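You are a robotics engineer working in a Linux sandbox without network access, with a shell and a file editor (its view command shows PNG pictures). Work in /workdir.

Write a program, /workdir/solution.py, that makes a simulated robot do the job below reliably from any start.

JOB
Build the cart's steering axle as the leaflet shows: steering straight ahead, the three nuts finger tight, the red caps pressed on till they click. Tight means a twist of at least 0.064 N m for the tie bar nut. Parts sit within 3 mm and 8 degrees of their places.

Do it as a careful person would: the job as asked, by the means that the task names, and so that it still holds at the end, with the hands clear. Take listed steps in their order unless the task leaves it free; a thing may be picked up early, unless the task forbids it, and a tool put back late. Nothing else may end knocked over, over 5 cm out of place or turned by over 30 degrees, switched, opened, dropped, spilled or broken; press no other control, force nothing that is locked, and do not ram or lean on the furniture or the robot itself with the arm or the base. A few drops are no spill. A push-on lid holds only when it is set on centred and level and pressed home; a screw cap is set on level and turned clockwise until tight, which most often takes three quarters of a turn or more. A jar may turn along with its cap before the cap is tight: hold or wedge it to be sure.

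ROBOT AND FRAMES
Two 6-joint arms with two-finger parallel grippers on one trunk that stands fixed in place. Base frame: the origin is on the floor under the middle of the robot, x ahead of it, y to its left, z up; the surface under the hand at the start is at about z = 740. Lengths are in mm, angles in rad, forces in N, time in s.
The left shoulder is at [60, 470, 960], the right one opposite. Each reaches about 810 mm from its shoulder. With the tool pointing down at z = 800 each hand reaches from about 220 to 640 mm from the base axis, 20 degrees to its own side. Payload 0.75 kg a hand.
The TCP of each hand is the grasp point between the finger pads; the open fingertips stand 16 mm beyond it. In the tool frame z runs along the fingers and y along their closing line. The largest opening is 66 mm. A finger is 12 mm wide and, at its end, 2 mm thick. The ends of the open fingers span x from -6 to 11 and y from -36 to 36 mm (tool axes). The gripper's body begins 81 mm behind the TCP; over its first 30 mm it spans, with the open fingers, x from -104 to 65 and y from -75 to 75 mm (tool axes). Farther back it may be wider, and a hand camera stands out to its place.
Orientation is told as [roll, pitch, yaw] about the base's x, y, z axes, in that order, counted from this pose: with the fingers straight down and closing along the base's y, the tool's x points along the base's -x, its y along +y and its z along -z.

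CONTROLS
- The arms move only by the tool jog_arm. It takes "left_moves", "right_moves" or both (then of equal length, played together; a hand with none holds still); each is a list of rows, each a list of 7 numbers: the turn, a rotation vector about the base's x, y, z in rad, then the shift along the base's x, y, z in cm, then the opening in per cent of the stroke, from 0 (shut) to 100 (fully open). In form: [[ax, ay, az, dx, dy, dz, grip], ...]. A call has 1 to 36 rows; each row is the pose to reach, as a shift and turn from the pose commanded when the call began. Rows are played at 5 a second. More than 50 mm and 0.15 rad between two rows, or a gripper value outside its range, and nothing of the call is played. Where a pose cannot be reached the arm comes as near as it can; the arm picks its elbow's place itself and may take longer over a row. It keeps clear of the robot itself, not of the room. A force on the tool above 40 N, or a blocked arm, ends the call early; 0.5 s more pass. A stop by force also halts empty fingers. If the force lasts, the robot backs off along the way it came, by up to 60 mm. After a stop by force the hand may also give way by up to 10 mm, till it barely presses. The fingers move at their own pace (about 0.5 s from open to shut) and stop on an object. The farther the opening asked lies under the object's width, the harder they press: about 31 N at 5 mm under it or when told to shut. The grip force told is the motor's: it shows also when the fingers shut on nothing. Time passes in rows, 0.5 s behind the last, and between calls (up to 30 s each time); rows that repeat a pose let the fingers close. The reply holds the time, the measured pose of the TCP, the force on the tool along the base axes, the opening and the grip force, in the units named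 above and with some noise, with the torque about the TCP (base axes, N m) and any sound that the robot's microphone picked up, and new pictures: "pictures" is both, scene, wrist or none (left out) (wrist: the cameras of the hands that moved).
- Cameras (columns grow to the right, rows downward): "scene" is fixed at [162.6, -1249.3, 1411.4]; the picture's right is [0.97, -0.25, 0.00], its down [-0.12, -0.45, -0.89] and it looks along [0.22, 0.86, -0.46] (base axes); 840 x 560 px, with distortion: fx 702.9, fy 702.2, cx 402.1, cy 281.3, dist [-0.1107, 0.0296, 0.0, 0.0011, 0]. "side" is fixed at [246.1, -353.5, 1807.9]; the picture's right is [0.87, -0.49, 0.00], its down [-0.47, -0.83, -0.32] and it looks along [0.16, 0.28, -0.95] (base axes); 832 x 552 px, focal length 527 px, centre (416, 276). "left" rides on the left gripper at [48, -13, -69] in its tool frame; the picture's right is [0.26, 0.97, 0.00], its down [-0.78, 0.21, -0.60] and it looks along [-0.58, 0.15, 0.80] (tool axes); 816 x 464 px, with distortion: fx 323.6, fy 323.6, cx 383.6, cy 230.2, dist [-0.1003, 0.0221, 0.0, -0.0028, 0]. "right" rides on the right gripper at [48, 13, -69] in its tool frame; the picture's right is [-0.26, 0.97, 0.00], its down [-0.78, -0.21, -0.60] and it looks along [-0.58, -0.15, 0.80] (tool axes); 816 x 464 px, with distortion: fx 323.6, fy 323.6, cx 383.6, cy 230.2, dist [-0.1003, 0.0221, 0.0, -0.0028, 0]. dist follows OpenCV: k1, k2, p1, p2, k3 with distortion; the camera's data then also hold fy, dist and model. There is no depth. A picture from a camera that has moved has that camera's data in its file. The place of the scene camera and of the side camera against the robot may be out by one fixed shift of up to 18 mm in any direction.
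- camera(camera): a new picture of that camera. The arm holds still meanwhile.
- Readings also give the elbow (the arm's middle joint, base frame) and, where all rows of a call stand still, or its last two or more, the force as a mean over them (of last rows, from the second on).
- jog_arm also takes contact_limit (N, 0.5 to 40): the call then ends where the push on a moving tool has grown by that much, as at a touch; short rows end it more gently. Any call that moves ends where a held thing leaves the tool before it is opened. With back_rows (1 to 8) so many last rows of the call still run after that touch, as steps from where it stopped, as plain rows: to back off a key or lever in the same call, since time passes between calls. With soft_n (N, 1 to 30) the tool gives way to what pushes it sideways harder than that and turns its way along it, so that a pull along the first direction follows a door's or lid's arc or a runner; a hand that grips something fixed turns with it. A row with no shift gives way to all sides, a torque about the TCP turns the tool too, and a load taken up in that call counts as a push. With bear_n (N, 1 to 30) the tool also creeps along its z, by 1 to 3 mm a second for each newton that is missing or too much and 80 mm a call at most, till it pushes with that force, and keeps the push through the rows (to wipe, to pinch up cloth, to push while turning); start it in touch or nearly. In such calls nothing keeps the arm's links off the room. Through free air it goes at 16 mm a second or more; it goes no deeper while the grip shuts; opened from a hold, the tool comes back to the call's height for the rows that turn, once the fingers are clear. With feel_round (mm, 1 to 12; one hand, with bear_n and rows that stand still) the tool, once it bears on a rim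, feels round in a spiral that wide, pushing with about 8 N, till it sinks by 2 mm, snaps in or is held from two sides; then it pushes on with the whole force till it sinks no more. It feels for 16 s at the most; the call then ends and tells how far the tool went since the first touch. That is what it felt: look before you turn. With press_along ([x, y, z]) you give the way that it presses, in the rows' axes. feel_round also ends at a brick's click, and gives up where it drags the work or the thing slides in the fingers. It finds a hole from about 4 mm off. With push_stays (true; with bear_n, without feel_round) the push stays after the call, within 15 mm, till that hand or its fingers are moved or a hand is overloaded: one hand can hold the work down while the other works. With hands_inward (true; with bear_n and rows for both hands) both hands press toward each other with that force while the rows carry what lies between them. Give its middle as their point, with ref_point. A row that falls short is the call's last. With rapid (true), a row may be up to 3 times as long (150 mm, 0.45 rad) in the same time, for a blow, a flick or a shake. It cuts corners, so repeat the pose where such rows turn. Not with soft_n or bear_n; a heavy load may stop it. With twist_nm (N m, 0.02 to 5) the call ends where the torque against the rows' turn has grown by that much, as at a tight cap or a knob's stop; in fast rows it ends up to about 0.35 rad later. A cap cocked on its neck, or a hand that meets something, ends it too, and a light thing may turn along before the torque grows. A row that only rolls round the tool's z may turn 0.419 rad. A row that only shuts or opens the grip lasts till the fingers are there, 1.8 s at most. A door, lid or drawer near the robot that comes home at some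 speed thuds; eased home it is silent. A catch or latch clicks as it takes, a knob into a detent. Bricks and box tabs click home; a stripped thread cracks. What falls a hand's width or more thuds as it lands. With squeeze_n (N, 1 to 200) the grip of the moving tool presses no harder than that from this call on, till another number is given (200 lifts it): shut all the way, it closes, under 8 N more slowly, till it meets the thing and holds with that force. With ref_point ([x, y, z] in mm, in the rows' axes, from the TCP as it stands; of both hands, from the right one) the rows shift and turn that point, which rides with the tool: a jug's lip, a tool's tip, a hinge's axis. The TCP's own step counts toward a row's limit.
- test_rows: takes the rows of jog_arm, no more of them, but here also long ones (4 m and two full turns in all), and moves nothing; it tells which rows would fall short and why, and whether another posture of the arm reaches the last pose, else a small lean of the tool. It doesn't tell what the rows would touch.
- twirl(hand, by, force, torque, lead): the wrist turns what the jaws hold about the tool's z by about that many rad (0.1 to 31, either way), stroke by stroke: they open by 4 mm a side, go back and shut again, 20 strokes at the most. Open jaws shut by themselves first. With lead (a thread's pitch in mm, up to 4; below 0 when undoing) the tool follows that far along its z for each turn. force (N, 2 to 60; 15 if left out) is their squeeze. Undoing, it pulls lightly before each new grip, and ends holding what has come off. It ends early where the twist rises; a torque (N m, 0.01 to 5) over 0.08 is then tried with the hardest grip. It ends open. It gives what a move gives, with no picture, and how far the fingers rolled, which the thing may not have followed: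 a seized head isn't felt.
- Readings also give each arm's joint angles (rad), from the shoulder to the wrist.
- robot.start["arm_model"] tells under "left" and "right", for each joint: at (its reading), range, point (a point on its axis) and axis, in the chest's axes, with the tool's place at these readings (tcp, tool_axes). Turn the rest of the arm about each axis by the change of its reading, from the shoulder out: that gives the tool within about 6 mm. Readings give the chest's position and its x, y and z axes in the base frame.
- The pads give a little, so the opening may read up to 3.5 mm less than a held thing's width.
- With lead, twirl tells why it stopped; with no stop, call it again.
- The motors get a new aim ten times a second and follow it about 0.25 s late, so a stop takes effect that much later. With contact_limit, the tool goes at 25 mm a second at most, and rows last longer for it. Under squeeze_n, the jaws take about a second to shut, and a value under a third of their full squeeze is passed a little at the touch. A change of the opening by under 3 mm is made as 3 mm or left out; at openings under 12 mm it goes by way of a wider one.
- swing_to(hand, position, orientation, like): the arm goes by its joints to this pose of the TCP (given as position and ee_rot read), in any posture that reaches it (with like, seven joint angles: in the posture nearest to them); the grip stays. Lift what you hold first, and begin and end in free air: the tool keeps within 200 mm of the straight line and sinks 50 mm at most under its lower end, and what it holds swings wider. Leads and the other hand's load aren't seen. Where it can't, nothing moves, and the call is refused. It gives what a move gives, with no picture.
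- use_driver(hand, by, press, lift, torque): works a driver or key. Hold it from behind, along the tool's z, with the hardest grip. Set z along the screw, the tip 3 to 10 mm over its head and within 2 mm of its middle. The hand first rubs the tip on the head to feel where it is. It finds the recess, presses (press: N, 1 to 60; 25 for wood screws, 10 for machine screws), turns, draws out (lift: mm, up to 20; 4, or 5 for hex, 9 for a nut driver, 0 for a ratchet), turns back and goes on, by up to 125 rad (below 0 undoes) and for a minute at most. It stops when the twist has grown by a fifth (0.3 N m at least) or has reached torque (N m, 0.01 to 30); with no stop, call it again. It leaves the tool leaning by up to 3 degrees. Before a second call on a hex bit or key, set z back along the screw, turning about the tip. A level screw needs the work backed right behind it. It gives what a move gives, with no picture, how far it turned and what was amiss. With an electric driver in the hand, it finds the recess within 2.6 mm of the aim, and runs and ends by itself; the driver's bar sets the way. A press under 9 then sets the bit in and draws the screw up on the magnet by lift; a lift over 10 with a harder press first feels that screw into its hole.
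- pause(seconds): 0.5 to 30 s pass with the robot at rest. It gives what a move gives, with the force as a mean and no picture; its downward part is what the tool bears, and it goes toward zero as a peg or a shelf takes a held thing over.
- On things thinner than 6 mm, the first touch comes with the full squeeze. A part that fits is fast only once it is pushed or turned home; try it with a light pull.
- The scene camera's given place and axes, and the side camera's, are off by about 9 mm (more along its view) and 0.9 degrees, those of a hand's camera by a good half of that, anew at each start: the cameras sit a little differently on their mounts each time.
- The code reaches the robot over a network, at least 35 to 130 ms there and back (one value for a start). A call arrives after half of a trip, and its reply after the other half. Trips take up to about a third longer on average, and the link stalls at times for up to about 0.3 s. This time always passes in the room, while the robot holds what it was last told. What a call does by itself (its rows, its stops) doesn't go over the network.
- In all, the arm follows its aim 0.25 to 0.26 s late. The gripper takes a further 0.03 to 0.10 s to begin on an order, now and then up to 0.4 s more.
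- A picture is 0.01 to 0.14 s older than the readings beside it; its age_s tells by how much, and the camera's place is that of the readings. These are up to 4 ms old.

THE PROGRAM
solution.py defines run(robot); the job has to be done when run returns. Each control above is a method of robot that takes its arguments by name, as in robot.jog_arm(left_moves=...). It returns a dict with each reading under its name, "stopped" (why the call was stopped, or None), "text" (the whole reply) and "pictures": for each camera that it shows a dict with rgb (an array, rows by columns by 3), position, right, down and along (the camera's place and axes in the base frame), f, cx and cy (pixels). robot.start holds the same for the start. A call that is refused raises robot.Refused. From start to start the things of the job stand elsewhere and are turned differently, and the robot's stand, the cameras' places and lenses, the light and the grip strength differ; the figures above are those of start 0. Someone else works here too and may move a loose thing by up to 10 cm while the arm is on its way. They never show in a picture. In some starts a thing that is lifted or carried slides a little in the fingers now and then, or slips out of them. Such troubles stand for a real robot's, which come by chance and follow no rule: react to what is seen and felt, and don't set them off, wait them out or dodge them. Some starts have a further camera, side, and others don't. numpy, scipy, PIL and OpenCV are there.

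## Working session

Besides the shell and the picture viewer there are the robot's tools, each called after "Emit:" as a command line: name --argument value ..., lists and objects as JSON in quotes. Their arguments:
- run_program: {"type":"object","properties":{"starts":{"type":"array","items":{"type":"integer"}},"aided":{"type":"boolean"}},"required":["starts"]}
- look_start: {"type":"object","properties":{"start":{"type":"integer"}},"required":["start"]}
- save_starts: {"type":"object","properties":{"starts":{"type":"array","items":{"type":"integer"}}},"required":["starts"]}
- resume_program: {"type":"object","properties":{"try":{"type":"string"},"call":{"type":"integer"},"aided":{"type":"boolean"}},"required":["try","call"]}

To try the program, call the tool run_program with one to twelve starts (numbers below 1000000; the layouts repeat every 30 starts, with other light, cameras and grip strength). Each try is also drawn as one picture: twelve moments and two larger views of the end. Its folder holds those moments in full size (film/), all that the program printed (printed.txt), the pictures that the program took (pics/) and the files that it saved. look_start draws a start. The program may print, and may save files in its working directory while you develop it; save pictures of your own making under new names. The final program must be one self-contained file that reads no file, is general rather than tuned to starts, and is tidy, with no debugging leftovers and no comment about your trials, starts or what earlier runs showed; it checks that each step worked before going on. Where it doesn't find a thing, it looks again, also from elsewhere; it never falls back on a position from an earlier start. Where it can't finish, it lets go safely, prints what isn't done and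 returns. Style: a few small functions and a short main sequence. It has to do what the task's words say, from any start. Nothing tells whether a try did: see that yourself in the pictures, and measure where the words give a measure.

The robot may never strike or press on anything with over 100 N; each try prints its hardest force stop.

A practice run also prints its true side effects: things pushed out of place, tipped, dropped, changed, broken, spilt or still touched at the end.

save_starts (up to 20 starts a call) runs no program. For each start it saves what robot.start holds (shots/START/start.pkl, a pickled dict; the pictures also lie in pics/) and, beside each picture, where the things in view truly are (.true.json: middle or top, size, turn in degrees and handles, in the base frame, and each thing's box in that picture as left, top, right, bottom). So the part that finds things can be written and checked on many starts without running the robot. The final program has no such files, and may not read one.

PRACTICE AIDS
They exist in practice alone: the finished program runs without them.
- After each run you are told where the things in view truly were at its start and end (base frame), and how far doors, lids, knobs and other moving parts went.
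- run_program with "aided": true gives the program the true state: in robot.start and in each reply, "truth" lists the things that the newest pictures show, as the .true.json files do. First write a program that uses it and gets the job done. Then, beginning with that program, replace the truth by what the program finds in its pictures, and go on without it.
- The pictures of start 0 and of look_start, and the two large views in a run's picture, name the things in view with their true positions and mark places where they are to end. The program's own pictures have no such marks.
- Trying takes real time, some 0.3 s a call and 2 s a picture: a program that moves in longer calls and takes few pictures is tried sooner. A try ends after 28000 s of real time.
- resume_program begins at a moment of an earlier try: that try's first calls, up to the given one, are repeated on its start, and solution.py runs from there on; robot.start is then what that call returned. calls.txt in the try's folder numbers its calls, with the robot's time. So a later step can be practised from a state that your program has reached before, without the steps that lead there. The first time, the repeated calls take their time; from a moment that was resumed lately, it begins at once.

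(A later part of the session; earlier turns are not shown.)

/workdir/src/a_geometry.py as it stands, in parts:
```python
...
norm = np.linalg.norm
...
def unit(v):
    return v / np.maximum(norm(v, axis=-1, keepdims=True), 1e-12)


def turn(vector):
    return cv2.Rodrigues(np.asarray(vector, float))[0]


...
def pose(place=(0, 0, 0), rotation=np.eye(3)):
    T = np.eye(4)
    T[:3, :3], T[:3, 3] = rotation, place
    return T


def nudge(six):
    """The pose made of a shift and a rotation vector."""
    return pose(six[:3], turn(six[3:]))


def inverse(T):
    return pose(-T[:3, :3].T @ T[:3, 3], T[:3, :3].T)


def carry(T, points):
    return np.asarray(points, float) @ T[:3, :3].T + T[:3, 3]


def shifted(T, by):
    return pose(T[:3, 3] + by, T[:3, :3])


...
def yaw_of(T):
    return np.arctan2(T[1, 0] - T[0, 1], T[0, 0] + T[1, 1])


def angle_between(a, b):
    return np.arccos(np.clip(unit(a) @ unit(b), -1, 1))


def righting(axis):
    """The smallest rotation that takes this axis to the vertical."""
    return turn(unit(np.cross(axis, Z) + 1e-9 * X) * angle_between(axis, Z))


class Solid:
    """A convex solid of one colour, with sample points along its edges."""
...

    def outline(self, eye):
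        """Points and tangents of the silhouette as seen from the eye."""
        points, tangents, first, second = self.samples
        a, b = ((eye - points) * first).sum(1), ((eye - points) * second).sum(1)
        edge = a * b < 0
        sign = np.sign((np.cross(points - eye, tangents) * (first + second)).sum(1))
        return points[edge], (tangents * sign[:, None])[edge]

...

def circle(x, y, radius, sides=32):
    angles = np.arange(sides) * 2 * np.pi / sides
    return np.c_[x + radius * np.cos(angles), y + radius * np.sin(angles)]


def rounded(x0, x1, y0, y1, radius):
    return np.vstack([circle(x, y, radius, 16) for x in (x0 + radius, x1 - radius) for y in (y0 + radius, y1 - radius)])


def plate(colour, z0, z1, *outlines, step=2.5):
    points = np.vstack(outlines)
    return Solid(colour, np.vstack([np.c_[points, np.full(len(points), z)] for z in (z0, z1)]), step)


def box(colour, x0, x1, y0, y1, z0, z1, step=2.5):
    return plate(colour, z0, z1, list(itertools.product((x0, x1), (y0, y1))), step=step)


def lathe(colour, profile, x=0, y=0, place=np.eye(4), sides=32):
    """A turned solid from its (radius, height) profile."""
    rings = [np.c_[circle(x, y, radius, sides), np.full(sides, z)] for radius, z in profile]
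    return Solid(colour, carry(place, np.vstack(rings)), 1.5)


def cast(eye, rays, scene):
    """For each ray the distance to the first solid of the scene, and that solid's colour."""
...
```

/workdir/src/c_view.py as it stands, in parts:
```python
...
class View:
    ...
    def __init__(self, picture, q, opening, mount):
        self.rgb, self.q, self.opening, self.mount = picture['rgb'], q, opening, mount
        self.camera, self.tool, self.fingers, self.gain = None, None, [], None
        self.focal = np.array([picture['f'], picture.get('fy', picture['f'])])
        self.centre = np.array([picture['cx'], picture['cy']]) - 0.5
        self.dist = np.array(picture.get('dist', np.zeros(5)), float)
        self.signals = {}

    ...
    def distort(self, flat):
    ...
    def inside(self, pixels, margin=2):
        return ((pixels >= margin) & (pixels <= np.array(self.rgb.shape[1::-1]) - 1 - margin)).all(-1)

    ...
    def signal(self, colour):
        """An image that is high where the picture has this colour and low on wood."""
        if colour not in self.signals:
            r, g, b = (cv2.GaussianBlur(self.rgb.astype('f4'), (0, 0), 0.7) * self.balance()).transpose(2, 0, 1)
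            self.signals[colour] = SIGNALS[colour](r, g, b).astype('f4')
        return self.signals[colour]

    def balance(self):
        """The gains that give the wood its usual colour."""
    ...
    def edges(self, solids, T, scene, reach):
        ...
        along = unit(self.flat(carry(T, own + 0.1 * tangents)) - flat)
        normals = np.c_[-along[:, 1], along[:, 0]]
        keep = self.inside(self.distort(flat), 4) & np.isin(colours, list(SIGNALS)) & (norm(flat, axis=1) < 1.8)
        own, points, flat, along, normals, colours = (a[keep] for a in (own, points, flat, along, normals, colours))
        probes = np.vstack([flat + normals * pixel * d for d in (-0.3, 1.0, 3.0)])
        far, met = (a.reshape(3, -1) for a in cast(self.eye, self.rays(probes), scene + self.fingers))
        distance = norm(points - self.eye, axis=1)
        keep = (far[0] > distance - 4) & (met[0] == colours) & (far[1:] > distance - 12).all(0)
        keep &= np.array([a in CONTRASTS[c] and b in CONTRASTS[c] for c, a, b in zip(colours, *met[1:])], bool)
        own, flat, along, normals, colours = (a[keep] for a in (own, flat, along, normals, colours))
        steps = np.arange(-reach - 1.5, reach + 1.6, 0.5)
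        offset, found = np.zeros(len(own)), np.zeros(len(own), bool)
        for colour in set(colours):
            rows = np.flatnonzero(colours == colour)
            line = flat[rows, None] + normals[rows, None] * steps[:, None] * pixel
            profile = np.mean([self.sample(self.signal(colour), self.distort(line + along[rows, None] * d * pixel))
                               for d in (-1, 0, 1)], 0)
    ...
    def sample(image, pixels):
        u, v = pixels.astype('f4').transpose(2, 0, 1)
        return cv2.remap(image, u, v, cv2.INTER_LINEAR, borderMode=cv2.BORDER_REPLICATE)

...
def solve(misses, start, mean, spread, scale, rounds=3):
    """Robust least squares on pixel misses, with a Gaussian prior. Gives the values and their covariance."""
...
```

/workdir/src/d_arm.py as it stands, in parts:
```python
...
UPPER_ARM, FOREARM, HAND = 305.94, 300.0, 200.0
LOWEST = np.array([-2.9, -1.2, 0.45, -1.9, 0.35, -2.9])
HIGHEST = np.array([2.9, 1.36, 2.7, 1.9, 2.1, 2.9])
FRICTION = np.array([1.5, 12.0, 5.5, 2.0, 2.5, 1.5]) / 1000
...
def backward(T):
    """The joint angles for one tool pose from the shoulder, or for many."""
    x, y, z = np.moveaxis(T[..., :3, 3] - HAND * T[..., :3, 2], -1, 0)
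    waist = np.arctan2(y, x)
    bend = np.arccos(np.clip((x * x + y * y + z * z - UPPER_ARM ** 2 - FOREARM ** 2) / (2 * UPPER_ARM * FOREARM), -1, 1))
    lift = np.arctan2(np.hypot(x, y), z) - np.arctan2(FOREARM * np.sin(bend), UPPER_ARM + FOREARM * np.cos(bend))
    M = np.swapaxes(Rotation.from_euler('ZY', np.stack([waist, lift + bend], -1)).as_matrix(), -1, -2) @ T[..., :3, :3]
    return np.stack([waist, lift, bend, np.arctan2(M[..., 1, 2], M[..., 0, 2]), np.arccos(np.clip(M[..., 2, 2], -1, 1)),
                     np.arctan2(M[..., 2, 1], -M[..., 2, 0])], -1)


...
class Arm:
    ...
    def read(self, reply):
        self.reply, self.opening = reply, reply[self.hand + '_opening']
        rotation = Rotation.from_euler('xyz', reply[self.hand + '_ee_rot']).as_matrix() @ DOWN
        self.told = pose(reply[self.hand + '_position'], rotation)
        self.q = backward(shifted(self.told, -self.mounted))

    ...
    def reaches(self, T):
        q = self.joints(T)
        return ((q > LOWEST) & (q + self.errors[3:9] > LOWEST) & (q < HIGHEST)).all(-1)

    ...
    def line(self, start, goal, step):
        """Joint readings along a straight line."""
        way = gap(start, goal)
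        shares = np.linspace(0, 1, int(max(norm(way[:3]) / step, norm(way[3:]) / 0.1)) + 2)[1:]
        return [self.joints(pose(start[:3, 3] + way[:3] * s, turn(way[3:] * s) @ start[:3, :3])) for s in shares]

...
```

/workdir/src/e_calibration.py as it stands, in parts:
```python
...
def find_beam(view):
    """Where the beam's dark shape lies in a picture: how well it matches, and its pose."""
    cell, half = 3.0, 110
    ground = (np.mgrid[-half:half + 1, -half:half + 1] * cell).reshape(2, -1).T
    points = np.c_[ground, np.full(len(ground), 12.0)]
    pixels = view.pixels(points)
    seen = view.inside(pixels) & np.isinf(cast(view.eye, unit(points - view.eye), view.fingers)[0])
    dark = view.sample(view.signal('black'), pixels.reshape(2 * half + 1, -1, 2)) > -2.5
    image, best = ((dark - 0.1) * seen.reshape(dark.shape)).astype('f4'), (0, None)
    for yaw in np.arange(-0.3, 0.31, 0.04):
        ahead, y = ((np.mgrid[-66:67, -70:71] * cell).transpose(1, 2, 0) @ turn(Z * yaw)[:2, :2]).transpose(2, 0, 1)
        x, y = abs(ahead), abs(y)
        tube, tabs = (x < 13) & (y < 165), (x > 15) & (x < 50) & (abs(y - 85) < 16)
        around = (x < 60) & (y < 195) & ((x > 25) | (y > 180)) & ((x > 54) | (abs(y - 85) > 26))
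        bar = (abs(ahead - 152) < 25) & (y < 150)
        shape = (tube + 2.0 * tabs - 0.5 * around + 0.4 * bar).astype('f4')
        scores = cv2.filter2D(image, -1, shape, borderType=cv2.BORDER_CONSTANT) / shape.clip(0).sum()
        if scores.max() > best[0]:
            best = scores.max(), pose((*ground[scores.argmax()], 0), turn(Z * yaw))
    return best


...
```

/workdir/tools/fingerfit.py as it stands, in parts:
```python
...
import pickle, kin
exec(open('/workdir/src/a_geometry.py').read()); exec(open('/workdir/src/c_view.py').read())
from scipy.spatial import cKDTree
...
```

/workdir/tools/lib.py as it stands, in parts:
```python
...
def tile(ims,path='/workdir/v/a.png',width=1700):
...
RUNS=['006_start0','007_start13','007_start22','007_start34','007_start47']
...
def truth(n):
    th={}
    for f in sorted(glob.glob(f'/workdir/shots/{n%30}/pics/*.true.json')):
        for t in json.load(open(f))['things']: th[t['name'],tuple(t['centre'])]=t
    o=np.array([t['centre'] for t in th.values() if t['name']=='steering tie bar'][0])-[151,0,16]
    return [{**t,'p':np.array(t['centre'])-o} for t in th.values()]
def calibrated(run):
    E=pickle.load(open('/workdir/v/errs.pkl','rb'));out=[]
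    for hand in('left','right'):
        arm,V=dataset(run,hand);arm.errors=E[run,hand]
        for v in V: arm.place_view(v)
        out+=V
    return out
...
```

View /workdir/v/a.png

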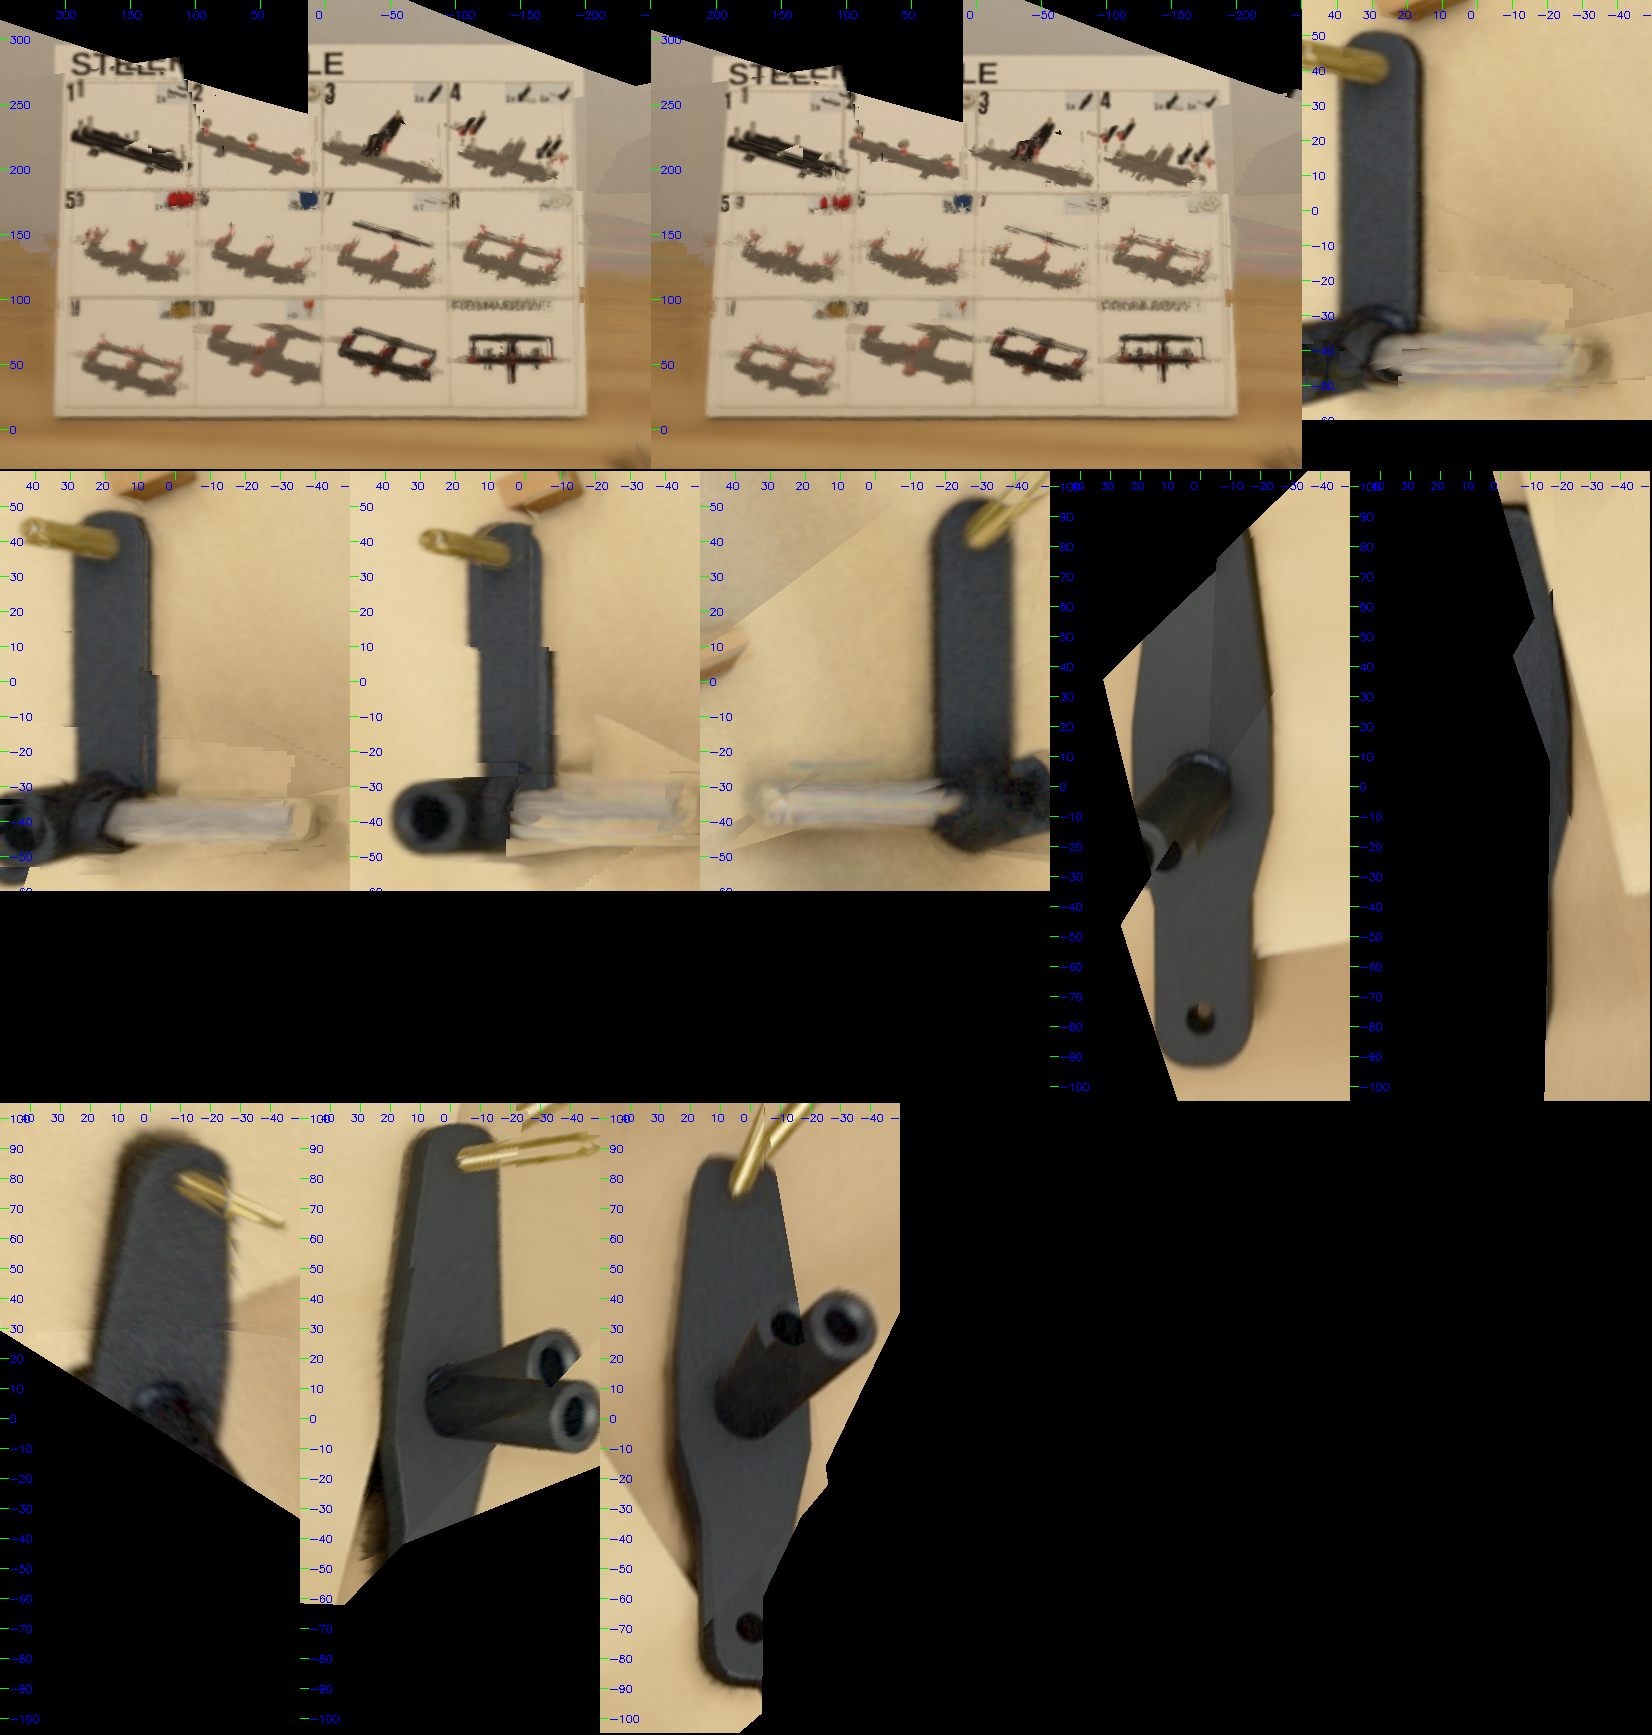

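```bash
cd /workdir; cat > src/b_models.py <<'E'
# ---------------------------------------------------------------- what things look like

WOODS = {'board', 'table', 'block'}
WOOD_COLOURS = {'board': np.array([200.0, 168.0, 108.0]), 'table': np.array([165.0, 122.0, 72.0])}

# For finding edges: signals of the linear channels that fall at a thing's outline, and the backgrounds where they do.
SIGNALS = {
    'black': (lambda r, g, b: -17 * r, WOODS),
    'board': (lambda r, g, b: 35 * g ** 0.62, {'table'}),
    'block': (lambda r, g, b: -18 * g ** 0.62, {'board'}),
    'white': (lambda r, g, b: 45 * (b + 0.02) / (r + 0.04), WOODS | {'mirror'}),
    'red': (lambda r, g, b: 30 * (0.8 * r - 1.3 * g), WOODS | {'black', 'mirror', 'white', 'hand'}),
    'orange': (lambda r, g, b: 30 * (0.8 * r - 1.2 * g), WOODS | {'black', 'mirror', 'hand'}),
    'blue': (lambda r, g, b: 30 * (b - 0.7 * r), WOODS | {'black', 'brass', 'mirror', 'hand'}),
    'brass': (lambda r, g, b: -60 * (b + 0.01) / (g + 0.02), WOODS | {'black', 'blue', 'white', 'hand'}),
}

# For finding things: margins that are over 0 on a colour, and over 1 where it is plain.
TESTS = {
    'black': lambda r, g, b: np.minimum((62 - r) / 15, (1.6 * r + 20 - b) / 6),
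    'white': lambda r, g, b: np.minimum((b - 0.655 * r) / (0.05 * r + 1), np.minimum(r - 62, 1.15 * r - b) / 12),
    'red': lambda r, g, b: np.minimum((0.5 * r - 8 - g) / 8, (b - 0.5 * g + 1) / 3),
    'orange': lambda r, g, b: np.minimum((0.6 * r - 6 - g) / 8, (0.62 * g - b) / 3),
    'blue': lambda r, g, b: (b - 1.5 * r - 14) / 8,
    'brass': lambda r, g, b: np.minimum((0.47 * g - 2 - b) / (0.07 * g + 1), (g - 0.58 * r) / 5),
    'wood': lambda r, g, b: np.minimum((0.655 * r - b) / (0.05 * r + 1), (r - 45) / 15),
}

TABLE_TOP, BEAM_TOP, PIN_TOP = -12.0, 24.5, 74.5
BOARD_X, BOARD_Y = (-134.4, 184.0), (-419.0, 419.0)
PINS, LEVER, PLATE, STUD_TOP, HUB_TOP = (-140.0, 0.0, 140.0), 78.0, 4.0, 31.0, 32.0
PEGS, BAR_REST = [(-43.4, y, 9.0) for y in (-232, -284, -336)], (152.6, 0.0, 14.0)


def both(function):
    return [solid for side in (-1, 1) for solid in function(side)]


def beam():
    section = rounded(-12.5, 12.5, 0, BEAM_TOP, 2)
    tube = Solid('black', [(x, y, z) for x, z in section for y in (-165, 165)])
    tabs = [plate('black', 0, 2.3, rounded(-45, 45, y - 14, y + 14, 4)) for y in (-85, 85)]
    pins = [lathe('mirror', [(6, BEAM_TOP), (6, PIN_TOP - 1.5), (4.6, PIN_TOP - 0.3)], 0, y) for y in PINS]
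    return [tube] + tabs + pins + [lathe('white', [(4.8, PIN_TOP - 0.3), (4.8, PIN_TOP)], 0, y) for y in PINS]


def blocks(side):
    return [box('block', -23, 23, side * 165.5, side * 175.5, 0, 17.4),
            *both(lambda end: [box('block', end * 13, end * 23, side * 110.5, side * 165.5, 0, 17.4)]),
            box('stand', 132, 173, side * 94, side * 106, 0, 14), box('stand', 44, 65, side * 315, side * 326, 0, 11)]


def finger(side):
    """A finger in the tool's frame at no opening: its tip exactly, the rest generously."""
    def frustum(colour, *faces):
        return Solid(colour, [(x, side * y, z) for xs, ys, z in faces for x in xs for y in ys], 1.0)
    bulge = [(x, side * y, z) for x, z in circle(8, -42, 19, 12) for y in (5, 30)]
    return [frustum('black', ((-1.6, 8.4), (0, 1.7), 15.8), ((-15, 15.2), (3.6, 19), -22)),
            frustum('hand', ((-14, 16), (3, 19), -17), ((-28, 22), (7, 40), -81)), Solid('hand', bulge, 10)]


JIG = [box('table', -190, 480, -750, 750, -40, TABLE_TOP, 200), box('board', *BOARD_X, *BOARD_Y, TABLE_TOP, 0, 10),
       *beam(), *both(blocks), lathe('block', [(12.7, 0), (12.7, 21)], -95, -125),
       *[lathe('stand', [(6.5, 0), (6.5, 9)], x, y) for x, y, _ in PEGS]]
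FINGERS = {side: finger(side) for side in (-1, 1)}


class Kind:
    """A kind of part. Its frame lies as it is fitted, with the origin at the lower mouth of its bore.

    grips are (height, width) across a round part, or (point, closing direction, width) on any other.
    A round part looks the same after one of its so many turns, and an even one also upside down.
    """

    def __init__(self, name, colour, solids, grips, turns=1, even=False, bore=0.0, marks=None):
        self.name, self.colour, self.solids, self.turns, self.even, self.bore = name, colour, solids, turns, even, bore
        self.grips = [(Z * grips[0], Y, grips[1])] if turns > 1 else grips
        corners = np.vstack([solid.corners for solid in solids])
        self.middle, self.height = (corners.min(0) + corners.max(0)) / 2, corners[:, 2].max()
        self.radius = norm(corners - self.middle, axis=1).max()
        self.skin = thinned(np.vstack([solid.samples[0] for solid in solids]), 3.5 if self.radius < 100 else 6)
        self.marks = marks or [self.scatter(solid) for solid in solids if solid.colour in TESTS]

    def scatter(self, solid, count=36):
        """Points and normals on the open surface of one of its solids."""
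        points, normals = solid.surface(600)
        hidden = [(points @ other.planes[:, :3].T + other.planes[:, 3] < 0.05).all(1) for other in self.solids if other is not solid]
        open_ = np.flatnonzero(~np.any(hidden + [norm(points[:, :2], axis=1) < self.bore + 0.7], 0))[:count]
        return solid.colour, (points - 0.4 * normals)[open_], normals[open_]


def faced_ring(radius, height):
    """A ring of which only the faces have a colour of their own."""
    return [lathe('mirror', [(radius - 0.05, 0.1), (radius - 0.05, height - 0.1)]),
            *[lathe('white', [(radius, z), (radius, z + 0.1)]) for z in (0, height - 0.1)]]


def hub_and_stud():
    return [lathe('black', [(10.8, 0), (10.8, HUB_TOP)]),
            lathe('brass', [(4, PLATE), (4, STUD_TOP - 1), (3, STUD_TOP)], LEVER)]


def hub_grips():
    return [(Z * 24, turn(Z * yaw)[:, 0], 21.6) for yaw in np.arange(12) * np.pi / 12]


def knuckle(name, side):
    outward = pose(Z * 16.5, turn(-X * side * np.pi / 2))
    solids = [plate('black', 0, PLATE, circle(0, 0, 11), circle(LEVER, 0, 11)), *hub_and_stud(),
              lathe('black', [(9.5, 5), (9.5, 16)], place=outward), lathe('white', [(6, 16), (6, 66)], place=outward)]
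    return Kind(name, 'black', solids, hub_grips(), bore=6.5)


def yoke():
    waist = [(x, side * y) for x, y in ((-35, 16), (-10, 23), (20, 23)) for side in (-1, 1)]
    solids = [plate('black', 0, PLATE, rounded(-91, -10, -16, 16, 12)), plate('black', 0, PLATE, waist, circle(LEVER, 0, 13))]
    return Kind('yoke', 'black', solids + hub_and_stud(), hub_grips(), bore=6.5)


def tie_bar():
    solids = [plate('black', 0, PLATE, circle(0, y, 11), rounded(-11, 11, -20, 20, 1)) for y in (-140, 140)]
    bulge = plate('black', 0, PLATE, circle(0, 0, 17), rounded(-11, 11, -32, 32, 1))
    return Kind('tie bar', 'black', solids + [bulge], [(Z * 0.0, X, 34.0)], bore=4.5)


def leaflet():
    slope = pose(Z * TABLE_TOP, turn(-Y * 1.08))
    paper = [(x, y, 0) for x in (4, 30, 70) for y in (-200, 200)] + [(4, y, 0) for y in range(-180, 181, 30)]
    around = [(-7, y, TABLE_TOP) for y in range(-200, 201, 40)] + [(x, y, TABLE_TOP) for x in (0, 8) for y in (-212, 212)]
    marks = [('white', carry(slope, paper), np.tile(slope[:3, 2], (len(paper), 1))), ('wood', np.array(around), np.tile(Z, (len(around), 1)))]
    sheet = carry(slope, box('paper', 0, 290, -206, 206, -3, 0, 100).corners)
    return Kind('leaflet', 'white', [Solid('paper', np.vstack([sheet, sheet * (1, 1, 0) + (20, 0, TABLE_TOP)]), 50)], [], marks=marks)


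COLLAR = Kind('thrust collar', 'white', faced_ring(12.3, 8), (4, 24.6), 24, True, 7.2)
WASHER = Kind('washer', 'white', faced_ring(10.5, 2), (0.3, 21), 24, True, 4.3)
SPACER = Kind('spacer', 'blue', [lathe('blue', [(7.8, 0), (7.8, 10)])], (5, 15.6), 24, True, 4.8)
CAP = Kind('red cap', 'red', [lathe('red', [(11, 0), (11, 11.5), (9, 14)])], (6, 22), 24)
NUT = Kind('nut', 'brass', [lathe('brass', [(7.4, 0), (7.4, 5.5)], sides=6), lathe('brass', [(6.2, 5), (6.2, 7.5), (5.5, 8)])],
           (2.5, 13), 6, bore=4.8)
DRAWBAR_PIN = Kind('drawbar pin', 'orange', [lathe('mirror', [(4, 0), (4, 30)]), lathe('orange', [(10, 30), (10, 42), (8.5, 44)])],
                   (35, 20), 24)
YOKE, TIE_BAR, LEAFLET = yoke(), tie_bar(), leaflet()
RIGHT_KNUCKLE, LEFT_KNUCKLE = knuckle('right knuckle', -1), knuckle('left knuckle', 1)
E
python3 - <<'E'
def sub(f,a,b):
    s=open(f).read();assert a in s,a;open(f,'w').write(s.replace(a,b))
f='src/a_geometry.py'
sub(f,'''    def outline(self, eye):''','''    def surface(self, count):
        """Points spread evenly over the faces, and their normals."""
        hull, random = ConvexHull(self.corners), np.random.default_rng(0)
        a, b, c = hull.points[hull.simplices].transpose(1, 0, 2)
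        areas = norm(np.cross(b - a, c - a), axis=1)
        faces = random.choice(len(areas), count, p=areas / areas.sum())
        shares = random.dirichlet(np.ones(3), count)
        return (hull.points[hull.simplices[faces]] * shares[..., None]).sum(1), hull.equations[faces, :3]

    def outline(self, eye):''')
sub(f,'''def circle(x, y''','''def thinned(points, cell):
    return points[np.unique((points / cell).round(), axis=0, return_index=True)[1]]


def circle(x, y''')
sub(f,'''    T = np.eye(4)
    T[:3, :3], T[:3, 3] = rotation, place
    return T
''','''    T = np.zeros(np.broadcast_shapes(np.shape(place)[:-1], rotation.shape[:-2]) + (4, 4))
    T[..., :3, :3], T[..., :3, 3], T[..., 3, 3] = rotation, place, 1
    return T
''')
sub(f,'''    return cv2.Rodrigues(np.asarray(vector, float))[0]
''','''    vector = np.asarray(vector, float)
    return cv2.Rodrigues(vector)[0] if vector.ndim == 1 else Rotation.from_rotvec(vector).as_matrix()
''')
sub(f,"return np.asarray(points, float) @ T[:3, :3].T + T[:3, 3]","""return np.asarray(points, float) @ np.swapaxes(T[..., :3, :3], -1, -2) + (T[:3, 3] if T.ndim == 2 else T[..., None, :3, 3])""")
sub(f,"return pose(T[:3, 3] + by, T[:3, :3])","return pose(T[..., :3, 3] + by, T[..., :3, :3])")
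f='src/c_view.py'
sub(f,'''        """An image that is high where the picture has this colour and low on wood."""
        if colour not in self.signals:
            r, g, b = (cv2.GaussianBlur(self.rgb.astype('f4'), (0, 0), 0.7) * self.balance()).transpose(2, 0, 1)
            self.signals[colour] = SIGNALS[colour](r, g, b).astype('f4')
        return self.signals[colour]
''','''        """An image that falls at the outline of things of this colour."""
        if colour not in self.signals:
            linear = cv2.GaussianBlur((self.rgb * self.balance() / 200) ** 1.6, (0, 0), 0.7)
            self.signals[colour] = SIGNALS[colour][0](*linear.transpose(2, 0, 1)).astype('f4')
        return self.signals[colour]

    def colours(self, pixels):
        """The balanced red, green and blue at a grid of pixels."""
        return (self.sample(self.smooth, pixels) * self.balance()).transpose(2, 0, 1)
''')
sub(f,"self.signals = {}","self.signals, self.smooth = {}, cv2.GaussianBlur(self.rgb, (0, 0), 0.9)")
sub(f,"[a in CONTRASTS[c] and b in CONTRASTS[c] for c, a, b in zip(colours, *met[1:])]","[{a, b} <= SIGNALS[c][1] for c, a, b in zip(colours, *met[1:])]")
sub('src/e_calibration.py',"dark = view.sample(view.signal('black'), pixels.reshape(2 * half + 1, -1, 2)) > -2.5","dark = TESTS['black'](*view.colours(pixels.reshape(2 * half + 1, -1, 2))) > 0")
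f='src/d_arm.py'
sub(f,"np.clip((x * x + y * y + z * z - UPPER_ARM ** 2 - FOREARM ** 2) / (2 * UPPER_ARM * FOREARM), -1, 1))","np.clip((x * x + y * y + z * z - UPPER_ARM ** 2 - FOREARM ** 2) / (2 * UPPER_ARM * FOREARM), -1, 0.93))")
sub(f,"1.36, 2.7","1.39, 2.7")
sub(f,"""return ((q > LOWEST) & (q + self.errors[3:9] > LOWEST) & (q < HIGHEST)).all(-1)""","""return ((q > LOWEST) & (q < HIGHEST)).all(-1)""")
sub(f,"M = np.swapaxes(Rotation.from_euler('ZY', np.stack([waist, lift + bend], -1)).as_matrix(), -1, -2) @ T[..., :3, :3]","""forearm = Rotation.from_euler('ZY', np.stack([waist, lift + bend], -1).reshape(-1, 2)).as_matrix()
    M = np.swapaxes(forearm, -1, -2).reshape(T[..., :3, :3].shape) @ T[..., :3, :3]""")
E
cat > src/f_finding.py <<'E'
# ---------------------------------------------------------------- finding the parts

class Part:
    def __init__(self, kind, T):
        self.kind, self.pose, self.fitted = kind, T, False

    @property
    def middle(self):
        return carry(self.pose, self.kind.middle)

    @property
    def tilt(self):
        return angle_between(self.pose[:3, 2], Z)


class Relief:
    """The height of a scene over a grid."""
    CELL, CORNER, SHAPE = 1.5, np.array([-260.0, -760.0]), (500, 1014)

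    def __init__(self, scene, base=None):
        self.heights = np.full(self.SHAPE, TABLE_TOP, 'f4') if base is None else base.heights.copy()
        self.grown = {0: self.heights}
        for solids, T in scene:
            for solid in solids:
                cells = self.cells(carry(T, solid.corners))
                region = tuple(slice(low, high + 1) for low, high in zip(cells.min(1), cells.max(1)))
                ground = np.mgrid[region].reshape(2, -1).T * self.CELL + self.CORNER
                eye = np.r_[ground.mean(0), 1e5]
                rays = unit(np.c_[ground, np.zeros(len(ground))] - eye)
                tops = eye[2] + rays[:, 2] * cast(eye, rays, [([solid], T)])[0]
                self.heights[region] = np.maximum(self.heights[region], tops.reshape(self.heights[region].shape))

    def cells(self, points):
        cells = ((points[..., :2] - self.CORNER) / self.CELL).round().astype(int)
        return np.moveaxis(cells.clip(0, np.array(self.SHAPE) - 1), -1, 0)

    def under(self, points, margin=0):
        """The greatest height within a margin of each point."""
        if margin not in self.grown:
            size = 2 * round(margin / self.CELL) + 1
            self.grown[margin] = cv2.dilate(self.heights, cv2.getStructuringElement(cv2.MORPH_ELLIPSE, (size, size)))
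        return self.grown[margin][tuple(self.cells(points))]

    def clearance(self, points, margin=0):
        return (points[..., 2] - self.under(points, margin)).min(-1)


JIG_RELIEF = Relief([(JIG[1:], np.eye(4))])


class Patch:
    """The piece of a picture round a place, as evidence for colours: 1 for, -1 against, 0 if explained or hidden."""
    SIZE = 101

    def __init__(self, view, middle, radius, scene):
        self.eye, self.distance, self.scale = view.eye, norm(middle - view.eye), (self.SIZE - 1) / 2 / radius
        self.axes = righting(view.eye - middle)
        grid = (np.mgrid[:self.SIZE, :self.SIZE].reshape(2, -1).T - self.SIZE // 2) / self.scale
        points = middle + grid @ self.axes[:2]
        far, met = cast(view.eye, unit(points - view.eye), scene + view.fingers)
        self.far, self.met = (a.reshape(self.SIZE, -1) for a in (far, met))
        pixels = view.pixels(points).reshape(self.SIZE, -1, 2)
        self.inside = view.inside(pixels) & (norm(view.flat(points), axis=1) < 1.8).reshape(self.SIZE, -1)
        self.channels, self.images = view.colours(pixels), {}

    def evidence(self, colour):
        if colour not in self.images:
            image = TESTS[colour](*self.channels).clip(-1, 1)
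            alike = [colour, 'paper', 'hand', ''] + ['mirror'] * (colour in ('white', 'brass'))
            explained = ndimage.binary_dilation(np.isin(self.met, alike), iterations=max(1, round(1.5 * self.scale)))
            self.images[colour] = cv2.GaussianBlur((np.where(explained, image.clip(None, 0), image)).astype('f4'), (0, 0), 0.8)
        return self.images[colour]

    def project(self, points):
        """The cells that points fall on, and whether they can be seen."""
        local = (points - self.eye) @ self.axes.T
        cells = (local[..., :2] * (self.distance * self.scale / -local[..., 2:]) + self.SIZE // 2).round().astype(int)
        cells = tuple(np.moveaxis(cells.clip(0, self.SIZE - 1), -1, 0))
        return cells, self.inside[cells] & (self.far[cells] > norm(local, axis=-1) - 8)

    def vote(self, colour, points, normals):
        """The summed evidence of each set of marks, and how many of them should show."""
        cells, seen = self.project(points)
        shown = ((self.eye - points) * normals).sum(-1) > 0.15 * self.distance
        if colour == 'white':
            shown &= normals[..., 2] > -0.3
        return (self.evidence(colour)[cells] * seen * shown).sum(-1), (shown * np.where(seen, 1, 0.2)).sum(-1)


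def agreement(kind, poses, patches):
    """How well the pictures show a part's colours at each pose, from -1 to 1."""
    scores, weights = [], []
    for colour, points, normals in kind.marks:
        points, normals = carry(poses, points), normals @ np.swapaxes(poses[:, :3, :3], 1, 2)
        votes, count = np.sum([patch.vote(colour, points, normals) for patch in patches], 0)
        scores.append(votes / np.maximum(count, 1))
        weights.append(np.minimum(count, 6))
    return np.sum(np.multiply(scores, weights), 0) / np.maximum(np.sum(weights, 0), 6)


def posed(kind, middles, rotations):
    return pose(middles - rotations @ kind.middle, rotations)


def rested(kind, poses, relief):
    return shifted(poses, -relief.clearance(carry(poses, kind.skin))[..., None] * Z)


def search(kind, guess, spread, patches, relief):
    """The pose, at rest near a guessed middle, that agrees best with the pictures, and its score."""
    random, count = np.random.default_rng(0), 900 if kind.turns > 1 else 1800
    if kind.turns > 1:
        tilts = random.choice([0, 0, np.pi / 2, np.pi / 2, np.pi, 0.5, 1.0, 2.0, 2.6], count)
    else:
        tilts = random.uniform(-0.4, 0.6, count).clip(0) * (kind is not LEAFLET)
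    first, last = random.uniform(-np.pi, np.pi, (2, count)) * (0.1 if kind is LEAFLET else 1)
    rotations = Rotation.from_euler('ZYZ', np.c_[first, tilts, last]).as_matrix()
    poses = rested(kind, posed(kind, guess + random.normal(0, spread / 2, (count, 3)), rotations), relief)
    shift, angle = spread / 3, 0.35
    for _ in range(9):
        afloat = abs(relief.clearance(carry(poses, kind.skin)))
        scores = agreement(kind, poses, patches) - 0.025 * afloat.clip(0, 8)
        best = poses[np.argsort(-scores)[:30]]
        shift, angle = shift * 0.7, angle * 0.72
        children = best[(random.random(400) ** 2 * 30).astype(int)]
        free = (random.random((400, 1)) < 0.6) * (kind is not LEAFLET) + Z
        turns = turn(random.normal(0, angle, (400, 3)) * free.clip(0, 1))
        children = posed(kind, carry(children, [kind.middle])[:, 0] + random.normal(0, shift, (400, 3)) * (1, 1, 0.5), turns @ children[:, :3, :3])
        poses = np.concatenate([best, children[:150], rested(kind, children[150:], relief)])
    return best[0], scores.max()


def refine(kind, T, views, scene, spread, reaches, frame=None):
    """Fits a pose to the part's edges, free by a spread of shifts and turns in a frame. Gives it and the share that fits."""
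    frame = pose(carry(T, kind.middle)) if frame is None else frame
    change, own = np.zeros(6), inverse(frame) @ T
    for reach in reaches:
        T = frame @ nudge(change) @ own
        edges = [view.edges(kind.solids, T, scene + [(kind.solids, T)], reach) for view in views]

        def misses(six):
            return np.concatenate([view.misses(found, frame @ nudge(six) @ own) for view, found in zip(views, edges)])
        change = solve(misses, change, np.zeros(6), np.maximum(spread, 1e-4), max(reach / 3, 0.6), 5)[0]
    return frame @ nudge(change) @ own, np.exp(-misses(change) ** 2).sum() / max(sum(len(found[0]) for found in edges), 12)


def levelled(kind, T, relief):
    """The nearest pose in which the part lies squarely on what is under it."""
    axis = T[:3, 2]
    lying = kind.turns > 1 and abs(axis[2]) < 0.7
    wanted = unit(axis * (1, 1, 0)) if lying else Z * np.sign(axis[2])
    rotation = turn(unit(np.cross(axis, wanted)) * angle_between(axis, wanted)) @ T[:3, :3]
    return rested(kind, posed(kind, carry(T, kind.middle), rotation), relief)


def flipped(kind, T):
    return T @ pose(Z * kind.height, turn(X * np.pi))


def hollowness(T, views):
    """How much darker the middle of a cap's lower face looks than its rim, in the views that show that face."""
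    values = []
    for view in views:
        if unit(T[:3, 3] - view.eye) @ T[:3, 2] > 0.25:
            rings = np.array([np.c_[circle(0, 0, radius), np.zeros(32)] for radius in (4.5, 8.6)])
            inner, outer = view.colours(view.pixels(carry(T, rings)))[0]
            values.append(1 - np.percentile(inner, 25) / max(np.median(outer), 1))
    return values


def right_way_round(kind, T, views):
    """Settles which end of a round part is which."""
    other = flipped(kind, T)
    if kind is CAP:
        votes = [value - 0.2 for value in hollowness(T, views)] + [0.2 - value for value in hollowness(other, views)]
        return T if sum(votes) >= 0 else other
    return other if kind.even and T[2, 2] < 0 else T


def locate(kind, guess, spread, views, scene, relief):
    """A part's pose near a guessed middle, and how well it agrees with the pictures."""
    patches = [Patch(view, guess, kind.radius + 1.5 * spread, scene) for view in views]
    T, score = search(kind, guess, spread, patches, relief)
    if score < 0.2 or kind is LEAFLET:
        return T, score
    T, reaches = right_way_round(kind, T, views), (5, 3, 2)
    free, share = refine(kind, T, views, scene, [3, 3, 2] + [3 / kind.radius] * 3, reaches)
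    level, level_share = refine(kind, levelled(kind, free, relief), views, scene, [3, 3, 0.4, 0, 0, 0.3], reaches)
    return right_way_round(kind, level if level_share > 0.8 * share else free, views), score


def sightings(colour, height, views, scene):
    """The places, most telling first, where the pictures show a colour that the scene does not explain."""
    heat = np.zeros(np.array(Relief.SHAPE) // 4 + 1)
    flat = np.mgrid[-1.5:1.6:0.008, -0.8:0.8:0.008].transpose(1, 2, 0)
    for view in views:
        pixels = view.distort(flat)
        rays = view.rays(flat[(TESTS[colour](*view.colours(pixels)) > 0.3) & view.inside(pixels)])
        far, met = cast(view.eye, rays, scene + view.fingers)
        keep = np.isin(met, ['board', 'table', 'block', 'stand']) & (far < 520)
        points = view.eye + rays[keep] * (far[keep] + height / rays[keep, 2])[:, None]
        own = np.zeros_like(heat)
        np.add.at(own, tuple(JIG_RELIEF.cells(points) // 4), (far[keep] * 0.008) ** 2)
        heat += np.sqrt(ndimage.gaussian_filter(own, 4 if colour == 'black' else 1.2))
    peaks = np.argwhere((heat == ndimage.maximum_filter(heat, 5)) & (heat > 1))
    places = (peaks[np.argsort(-heat[tuple(peaks.T)])] * 4 + 1.5) * Relief.CELL + Relief.CORNER
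    return np.c_[places, JIG_RELIEF.under(places) + height]


def best_views(views, place, scene, count):
    """The nearest views that show a place, from different sides."""
    def shows(view):
        around = place + 10 * np.array([Z, X, -X, Y, -Y])
        far = cast(view.eye, unit(around + 6 * Z - view.eye), scene + view.fingers)[0]
        return view.inside(view.pixels(around), 5).all() and (far > norm(place - view.eye) - 30).sum() >= 4
    left, chosen = [view for view in views if shows(view)], []
    while left and len(chosen) < count:
        chosen.append(min(left, key=lambda view: norm(view.eye - place) + sum(
            300 * max(0, 0.5 - angle_between(view.eye - place, other.eye - place)) for other in chosen)))
        left.remove(chosen[-1])
    return chosen


class Bench:
    """The jig and the parts that have been found."""
    WANTED = [(TIE_BAR, 1), (YOKE, 1), (LEFT_KNUCKLE, 1), (RIGHT_KNUCKLE, 1), (DRAWBAR_PIN, 1), (CAP, 3), (SPACER, 3),
              (WASHER, 3), (COLLAR, 3), (NUT, 3)]

    def __init__(self):
        self.parts = []

    def of(self, kind):
        return [part for part in self.parts if part.kind is kind]

    def scene(self, without=None):
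        return [(JIG, np.eye(4))] + [(part.kind.solids, part.pose) for part in self.parts if part is not without]

    def relief(self, without=None):
        return Relief(self.scene(without)[1:], JIG_RELIEF)

    def missing(self):
        return [kind for kind, count in self.WANTED if len(self.of(kind)) < count]

    def identify(self, kinds, place, spread, views):
        """Adds the part of one of these kinds that the views show at a place, if any."""
        scene, relief = self.scene(), self.relief()
        views = best_views(views, place, scene, 3)
        if len(views) > 1:
            found = [(*locate(kind, place, spread, views, scene, relief), kind) for kind in kinds]
            T, score, kind = max(found, key=lambda entry: entry[1])
            if score > 0.35:
                self.parts.append(Part(kind, T))

    def take_stock(self, views):
        """Looks in these views for the parts that are missing."""
        if not self.of(LEAFLET):
            self.find_leaflet(views)
        for kind, places in ((TIE_BAR, [BAR_REST]), (WASHER, PEGS)):
            for place in places if not self.of(kind) else []:
                self.identify([kind], place + kind.middle, 6, views)
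        for kind, _ in self.WANTED:
            if kind in self.missing():
                rivals = [LEFT_KNUCKLE, RIGHT_KNUCKLE] if kind in (LEFT_KNUCKLE, RIGHT_KNUCKLE) else [kind]
                height = 30 if kind is DRAWBAR_PIN else 5
                for place in sightings(kind.colour, height, views, self.scene())[:8]:
                    if kind in self.missing():
                        spread = 40 if kind.turns == 1 else 30 if kind is DRAWBAR_PIN else 12
                        self.identify([rival for rival in rivals if rival in self.missing()], place, spread, views)

    def find_leaflet(self, views):
        guess = LEAFLET.middle + (240, -80, 0)
        corners = [best_views(views, np.array([225.0, y, 10.0]), self.scene(), 2) for y in (-290, -80, 130)]
        patches = [Patch(view, guess * (1, 1, 0) - 70 * X, 340, self.scene()) for view in set(sum(corners, []))]
        T = search(LEAFLET, guess, 90, patches, Relief([]))[0] if patches else pose((205, -80, 0))
        self.parts.append(Part(LEAFLET, T))
E
cat >> tools/lib.py <<'E'
def overlay(v,kind,T,scene,r=None,n=240,reach=2.5):
    p=carry(T,kind.middle);u=v.pixels(p);k=(r or kind.radius*1.4)*323/carry(inverse(v.camera),p)[2]/n*2
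    M=np.array([[-k,0,u[0]+k*n/2],[0,-k,u[1]+k*n/2]])
    im=cv2.warpAffine((255*((v.rgb*v.balance()).clip(0,255)/255)**.7).astype('uint8')[...,::-1],M,(n,n),flags=cv2.INTER_CUBIC|cv2.WARP_INVERSE_MAP)
    own,nn,pl,f=v.edges(kind.solids,T,scene+[(kind.solids,T)],reach);to=lambda a:tuple(((M[:,2]-a)/k).round().astype(int))
    for a,b,g in zip(v.pixels(carry(T,own)),v.distort(pl),f):
        if g: cv2.line(im,to(a),to(b),(0,0,255))
        cv2.circle(im,to(a),0,(0,255,0) if g else (255,0,255),-1)
    return im
E
cat > /tmp/s1.py <<'E'
exec(open('/workdir/tools/lib.py').read())
ims=[];_loc=locate
def locate(kind,g,*a):
    T,s=_loc(kind,g,*a)
    if s<.35: print('   no',kind.name,g.round(),round(s,2))
    SC[T.tobytes()]=s;return T,s
SC={}
for run in [RUNS[int(a)] for a in sys.argv[1:]]:
    V=calibrated(run)[::2];B=Bench();t=time.time();B.take_stock(V);tr=truth(int(run.split('start')[1]));print(run,round(time.time()-t),[k.name for k in B.missing()])
    for p in B.parts:
        n=min(tr,key=lambda t:norm(t['p']-p.middle));print(' ',p.kind.name,p.middle.round(1),round(np.degrees(p.tilt)),round(SC.get(p.pose.tobytes(),0),2),'|',*((n['name'][-8:],(p.middle-n['p']).round(),n['tilt']) if norm(n['p']-p.middle)<20 else ()),round(np.degrees(yaw_of(p.pose))))
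        if p.kind is not LEAFLET:
            for v in best_views(V,p.middle,B.scene(p),1): ims.append(overlay(v,p.kind,p.pose,B.scene(p),n=140 if p.kind.turns>1 else 280))
tile(sorted(ims,key=len))
E
timeout 560 python3 /tmp/s1.py 0 3
```

```text
   no yoke [144.  40.   5.] -0.02
   no yoke [ 144. -254.    5.] 0.29
   no yoke [144. -56.   5.] -0.19
   no yoke [150. 304.   5.] -0.0
   no yoke [-180.   -8.   -7.] 0.04
   no left knuckle [144.  40.   5.] -0.18
   no right knuckle [144.  40.   5.] -0.0
   no left knuckle [ 144. -254.    5.] 0.25
   no left knuckle [144. -56.   5.] -0.13
   no spacer [-66. 178.   5.] -0.02
   no spacer [  6. 442.  -7.] 0.27
   no thrust collar [-66. 178.   5.] 0.08
   no thrust collar [252. 148.  -7.] 0.27
   no thrust collar [ -48. -236.   14.] 0.31
   no thrust collar [258.  52.  -7.] 0.07
   no nut [126.  94.   5.] 0.06
   no nut [126. -98.   5.] 0.16
   no nut [ -24. -158.   22.] 0.11
   no nut [ -24. -122.   22.] -0.31
   no nut [ -90. -110.    5.] -0.45
   no nut [ 48. 310.   5.] 0.02
   no nut [  42. -314.    5.] -0.01
006_start0 17 ['spacer', 'nut']
  leaflet [347.1 -43.1 116.6] 0 0 | 2
  tie bar [152.8  -0.7  15.8] 0 0.82 |  tie bar [ 2. -1. -0.] 0 180
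  washer [ -42.3 -227.1   19. ] 83 0.97 | r washer [3. 5. 9.] 0 -124
  washer [ -41.7 -285.2    6.7] 12 0.88 | r washer [ 3. -1. -3.] 0 47
  washer [ -42.6 -335.6    6.4] 22 0.91 | r washer [ 2.  0. -4.] 0 85
  yoke [ 120.3 -405.9   16. ] 0 0.5 | ing yoke [-1.  0.  0.] 0 170
  right knuckle [ 173.1 -250.4   16.1] 0 0.35 |  knuckle [2. 1. 0.] 0 113
  left knuckle [123.9 290.3  16.1] 0 0.45 |  knuckle [1. 0. 0.] 0 144
  drawbar pin [-128.1 -126.7   24.7] 90 0.96 | 136
  red cap [99.9 82.6 11. ] 90 0.7 | gpin cap [ 3. -3.  4.] 0 -15
  red cap [ 74.8 170.9   6.8] 0 0.76 | 90
  red cap [ -1.6 297.2   9.5] 61 0.92 | -141
  spacer [-36.  312.    4.8] 0 0.69 | k spacer [ 2.  0. -0.] 0 73
  thrust collar [-31.1 220.4  11.3] 60 0.89 | t collar [2. 0. 7.] 0 -106
  thrust collar [ 279.1 -265.5   -8.1] 0 1.0 | 16
  thrust collar [-176.2  128.1    0.3] 65 0.67 | -49
  nut [   5.5 -321.6    3.8] 180 0.68 | 81
   no yoke [ 120. -302.    5.] 0.25
   no yoke [162. -74.   5.] -0.2
   no yoke [162.  82.   5.] 0.0
   no yoke [168.  34.   5.] 0.0
   no yoke [ 96. 262.   5.] 0.11
   no yoke [-186.  -32.   -7.] 0.01
   no yoke [ -12. -110.   29.] -0.32
   no yoke [-168.  184.   -7.] 0.0
   no left knuckle [ 120. -302.    5.] 0.29
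   no left knuckle [162. -74.   5.] -0.12
   no left knuckle [162.  82.   5.] -0.0
   no left knuckle [168.  34.   5.] 0.0
   no drawbar pin [-90. -74.  30.] 0.29
   no drawbar pin [-90. -32.  30.] 0.14
   no spacer [-150.  196.   -7.] 0.26
   no spacer [-120.  268.    5.] 0.33
   no nut [126.  94.   5.] 0.04
   no nut [126. -98.   5.] 0.08
   no nut [ -24. -128.   22.] -0.3
   no nut [ -24. -152.   22.] 0.04
   no nut [ -96. -110.    5.] -0.43
   no nut [  42. -314.    5.] 0.17
   no nut [-24. 112.  22.] -0.49
007_start34 16 ['yoke', 'spacer', 'nut']
  leaflet [360.4 -93.7 116.6] 0 0 | 17
  tie bar [145.3   0.1  16. ] 0 0.81 |  tie bar [-6.  0. -0.] 0 0
  washer [ -42.5 -227.5   19.4] 90 0.94 | r washer [2. 4. 9.] 0 -108
  washer [ -42.1 -284.8    7. ] 14 0.73 | r washer [ 3. -1. -3.] 0 37
  washer [ -39.1 -339.7    0.9] 0 0.64 | r washer [ 6. -4. -9.] 0 69
  right knuckle [ 148.3 -299.5   16.2] 0 0.39 |  knuckle [1. 1. 0.] 0 98
  left knuckle [108.  293.6  16.1] 0 0.54 |  knuckle [ 2. -0.  0.] 0 0
  drawbar pin [-144.7 -196.7    9.8] 0 0.95 | wbar pin [ 2.  1. -0.] 0 112
  red cap [-92.6 -67.1  10.8] 90 0.83 | -94
  red cap [-73.9  59.1   6.8] 0 0.86 | -141
  red cap [-165.2  135.9   -1.2] 90 0.88 | gpin cap [ 2. -1.  4.] 180 34
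  spacer [116.8 209.6   7.5] 90 0.58 | k spacer [-0. -0.  3.] 0 -13
  thrust collar [ 49.8 222.6  12.3] 90 0.74 | t collar [ 3. -2.  8.] 0 -96
  thrust collar [ -48.5 -229.2   20.9] 75 0.44 | r washer [-4.  3. 11.] 0 108
  thrust collar [126.8 200.   12. ] 51 0.38 | k spacer [ 10. -10.   7.] 0 -106
  nut [  -8.8 -313.2    2.7] 136 0.71 | -96
```

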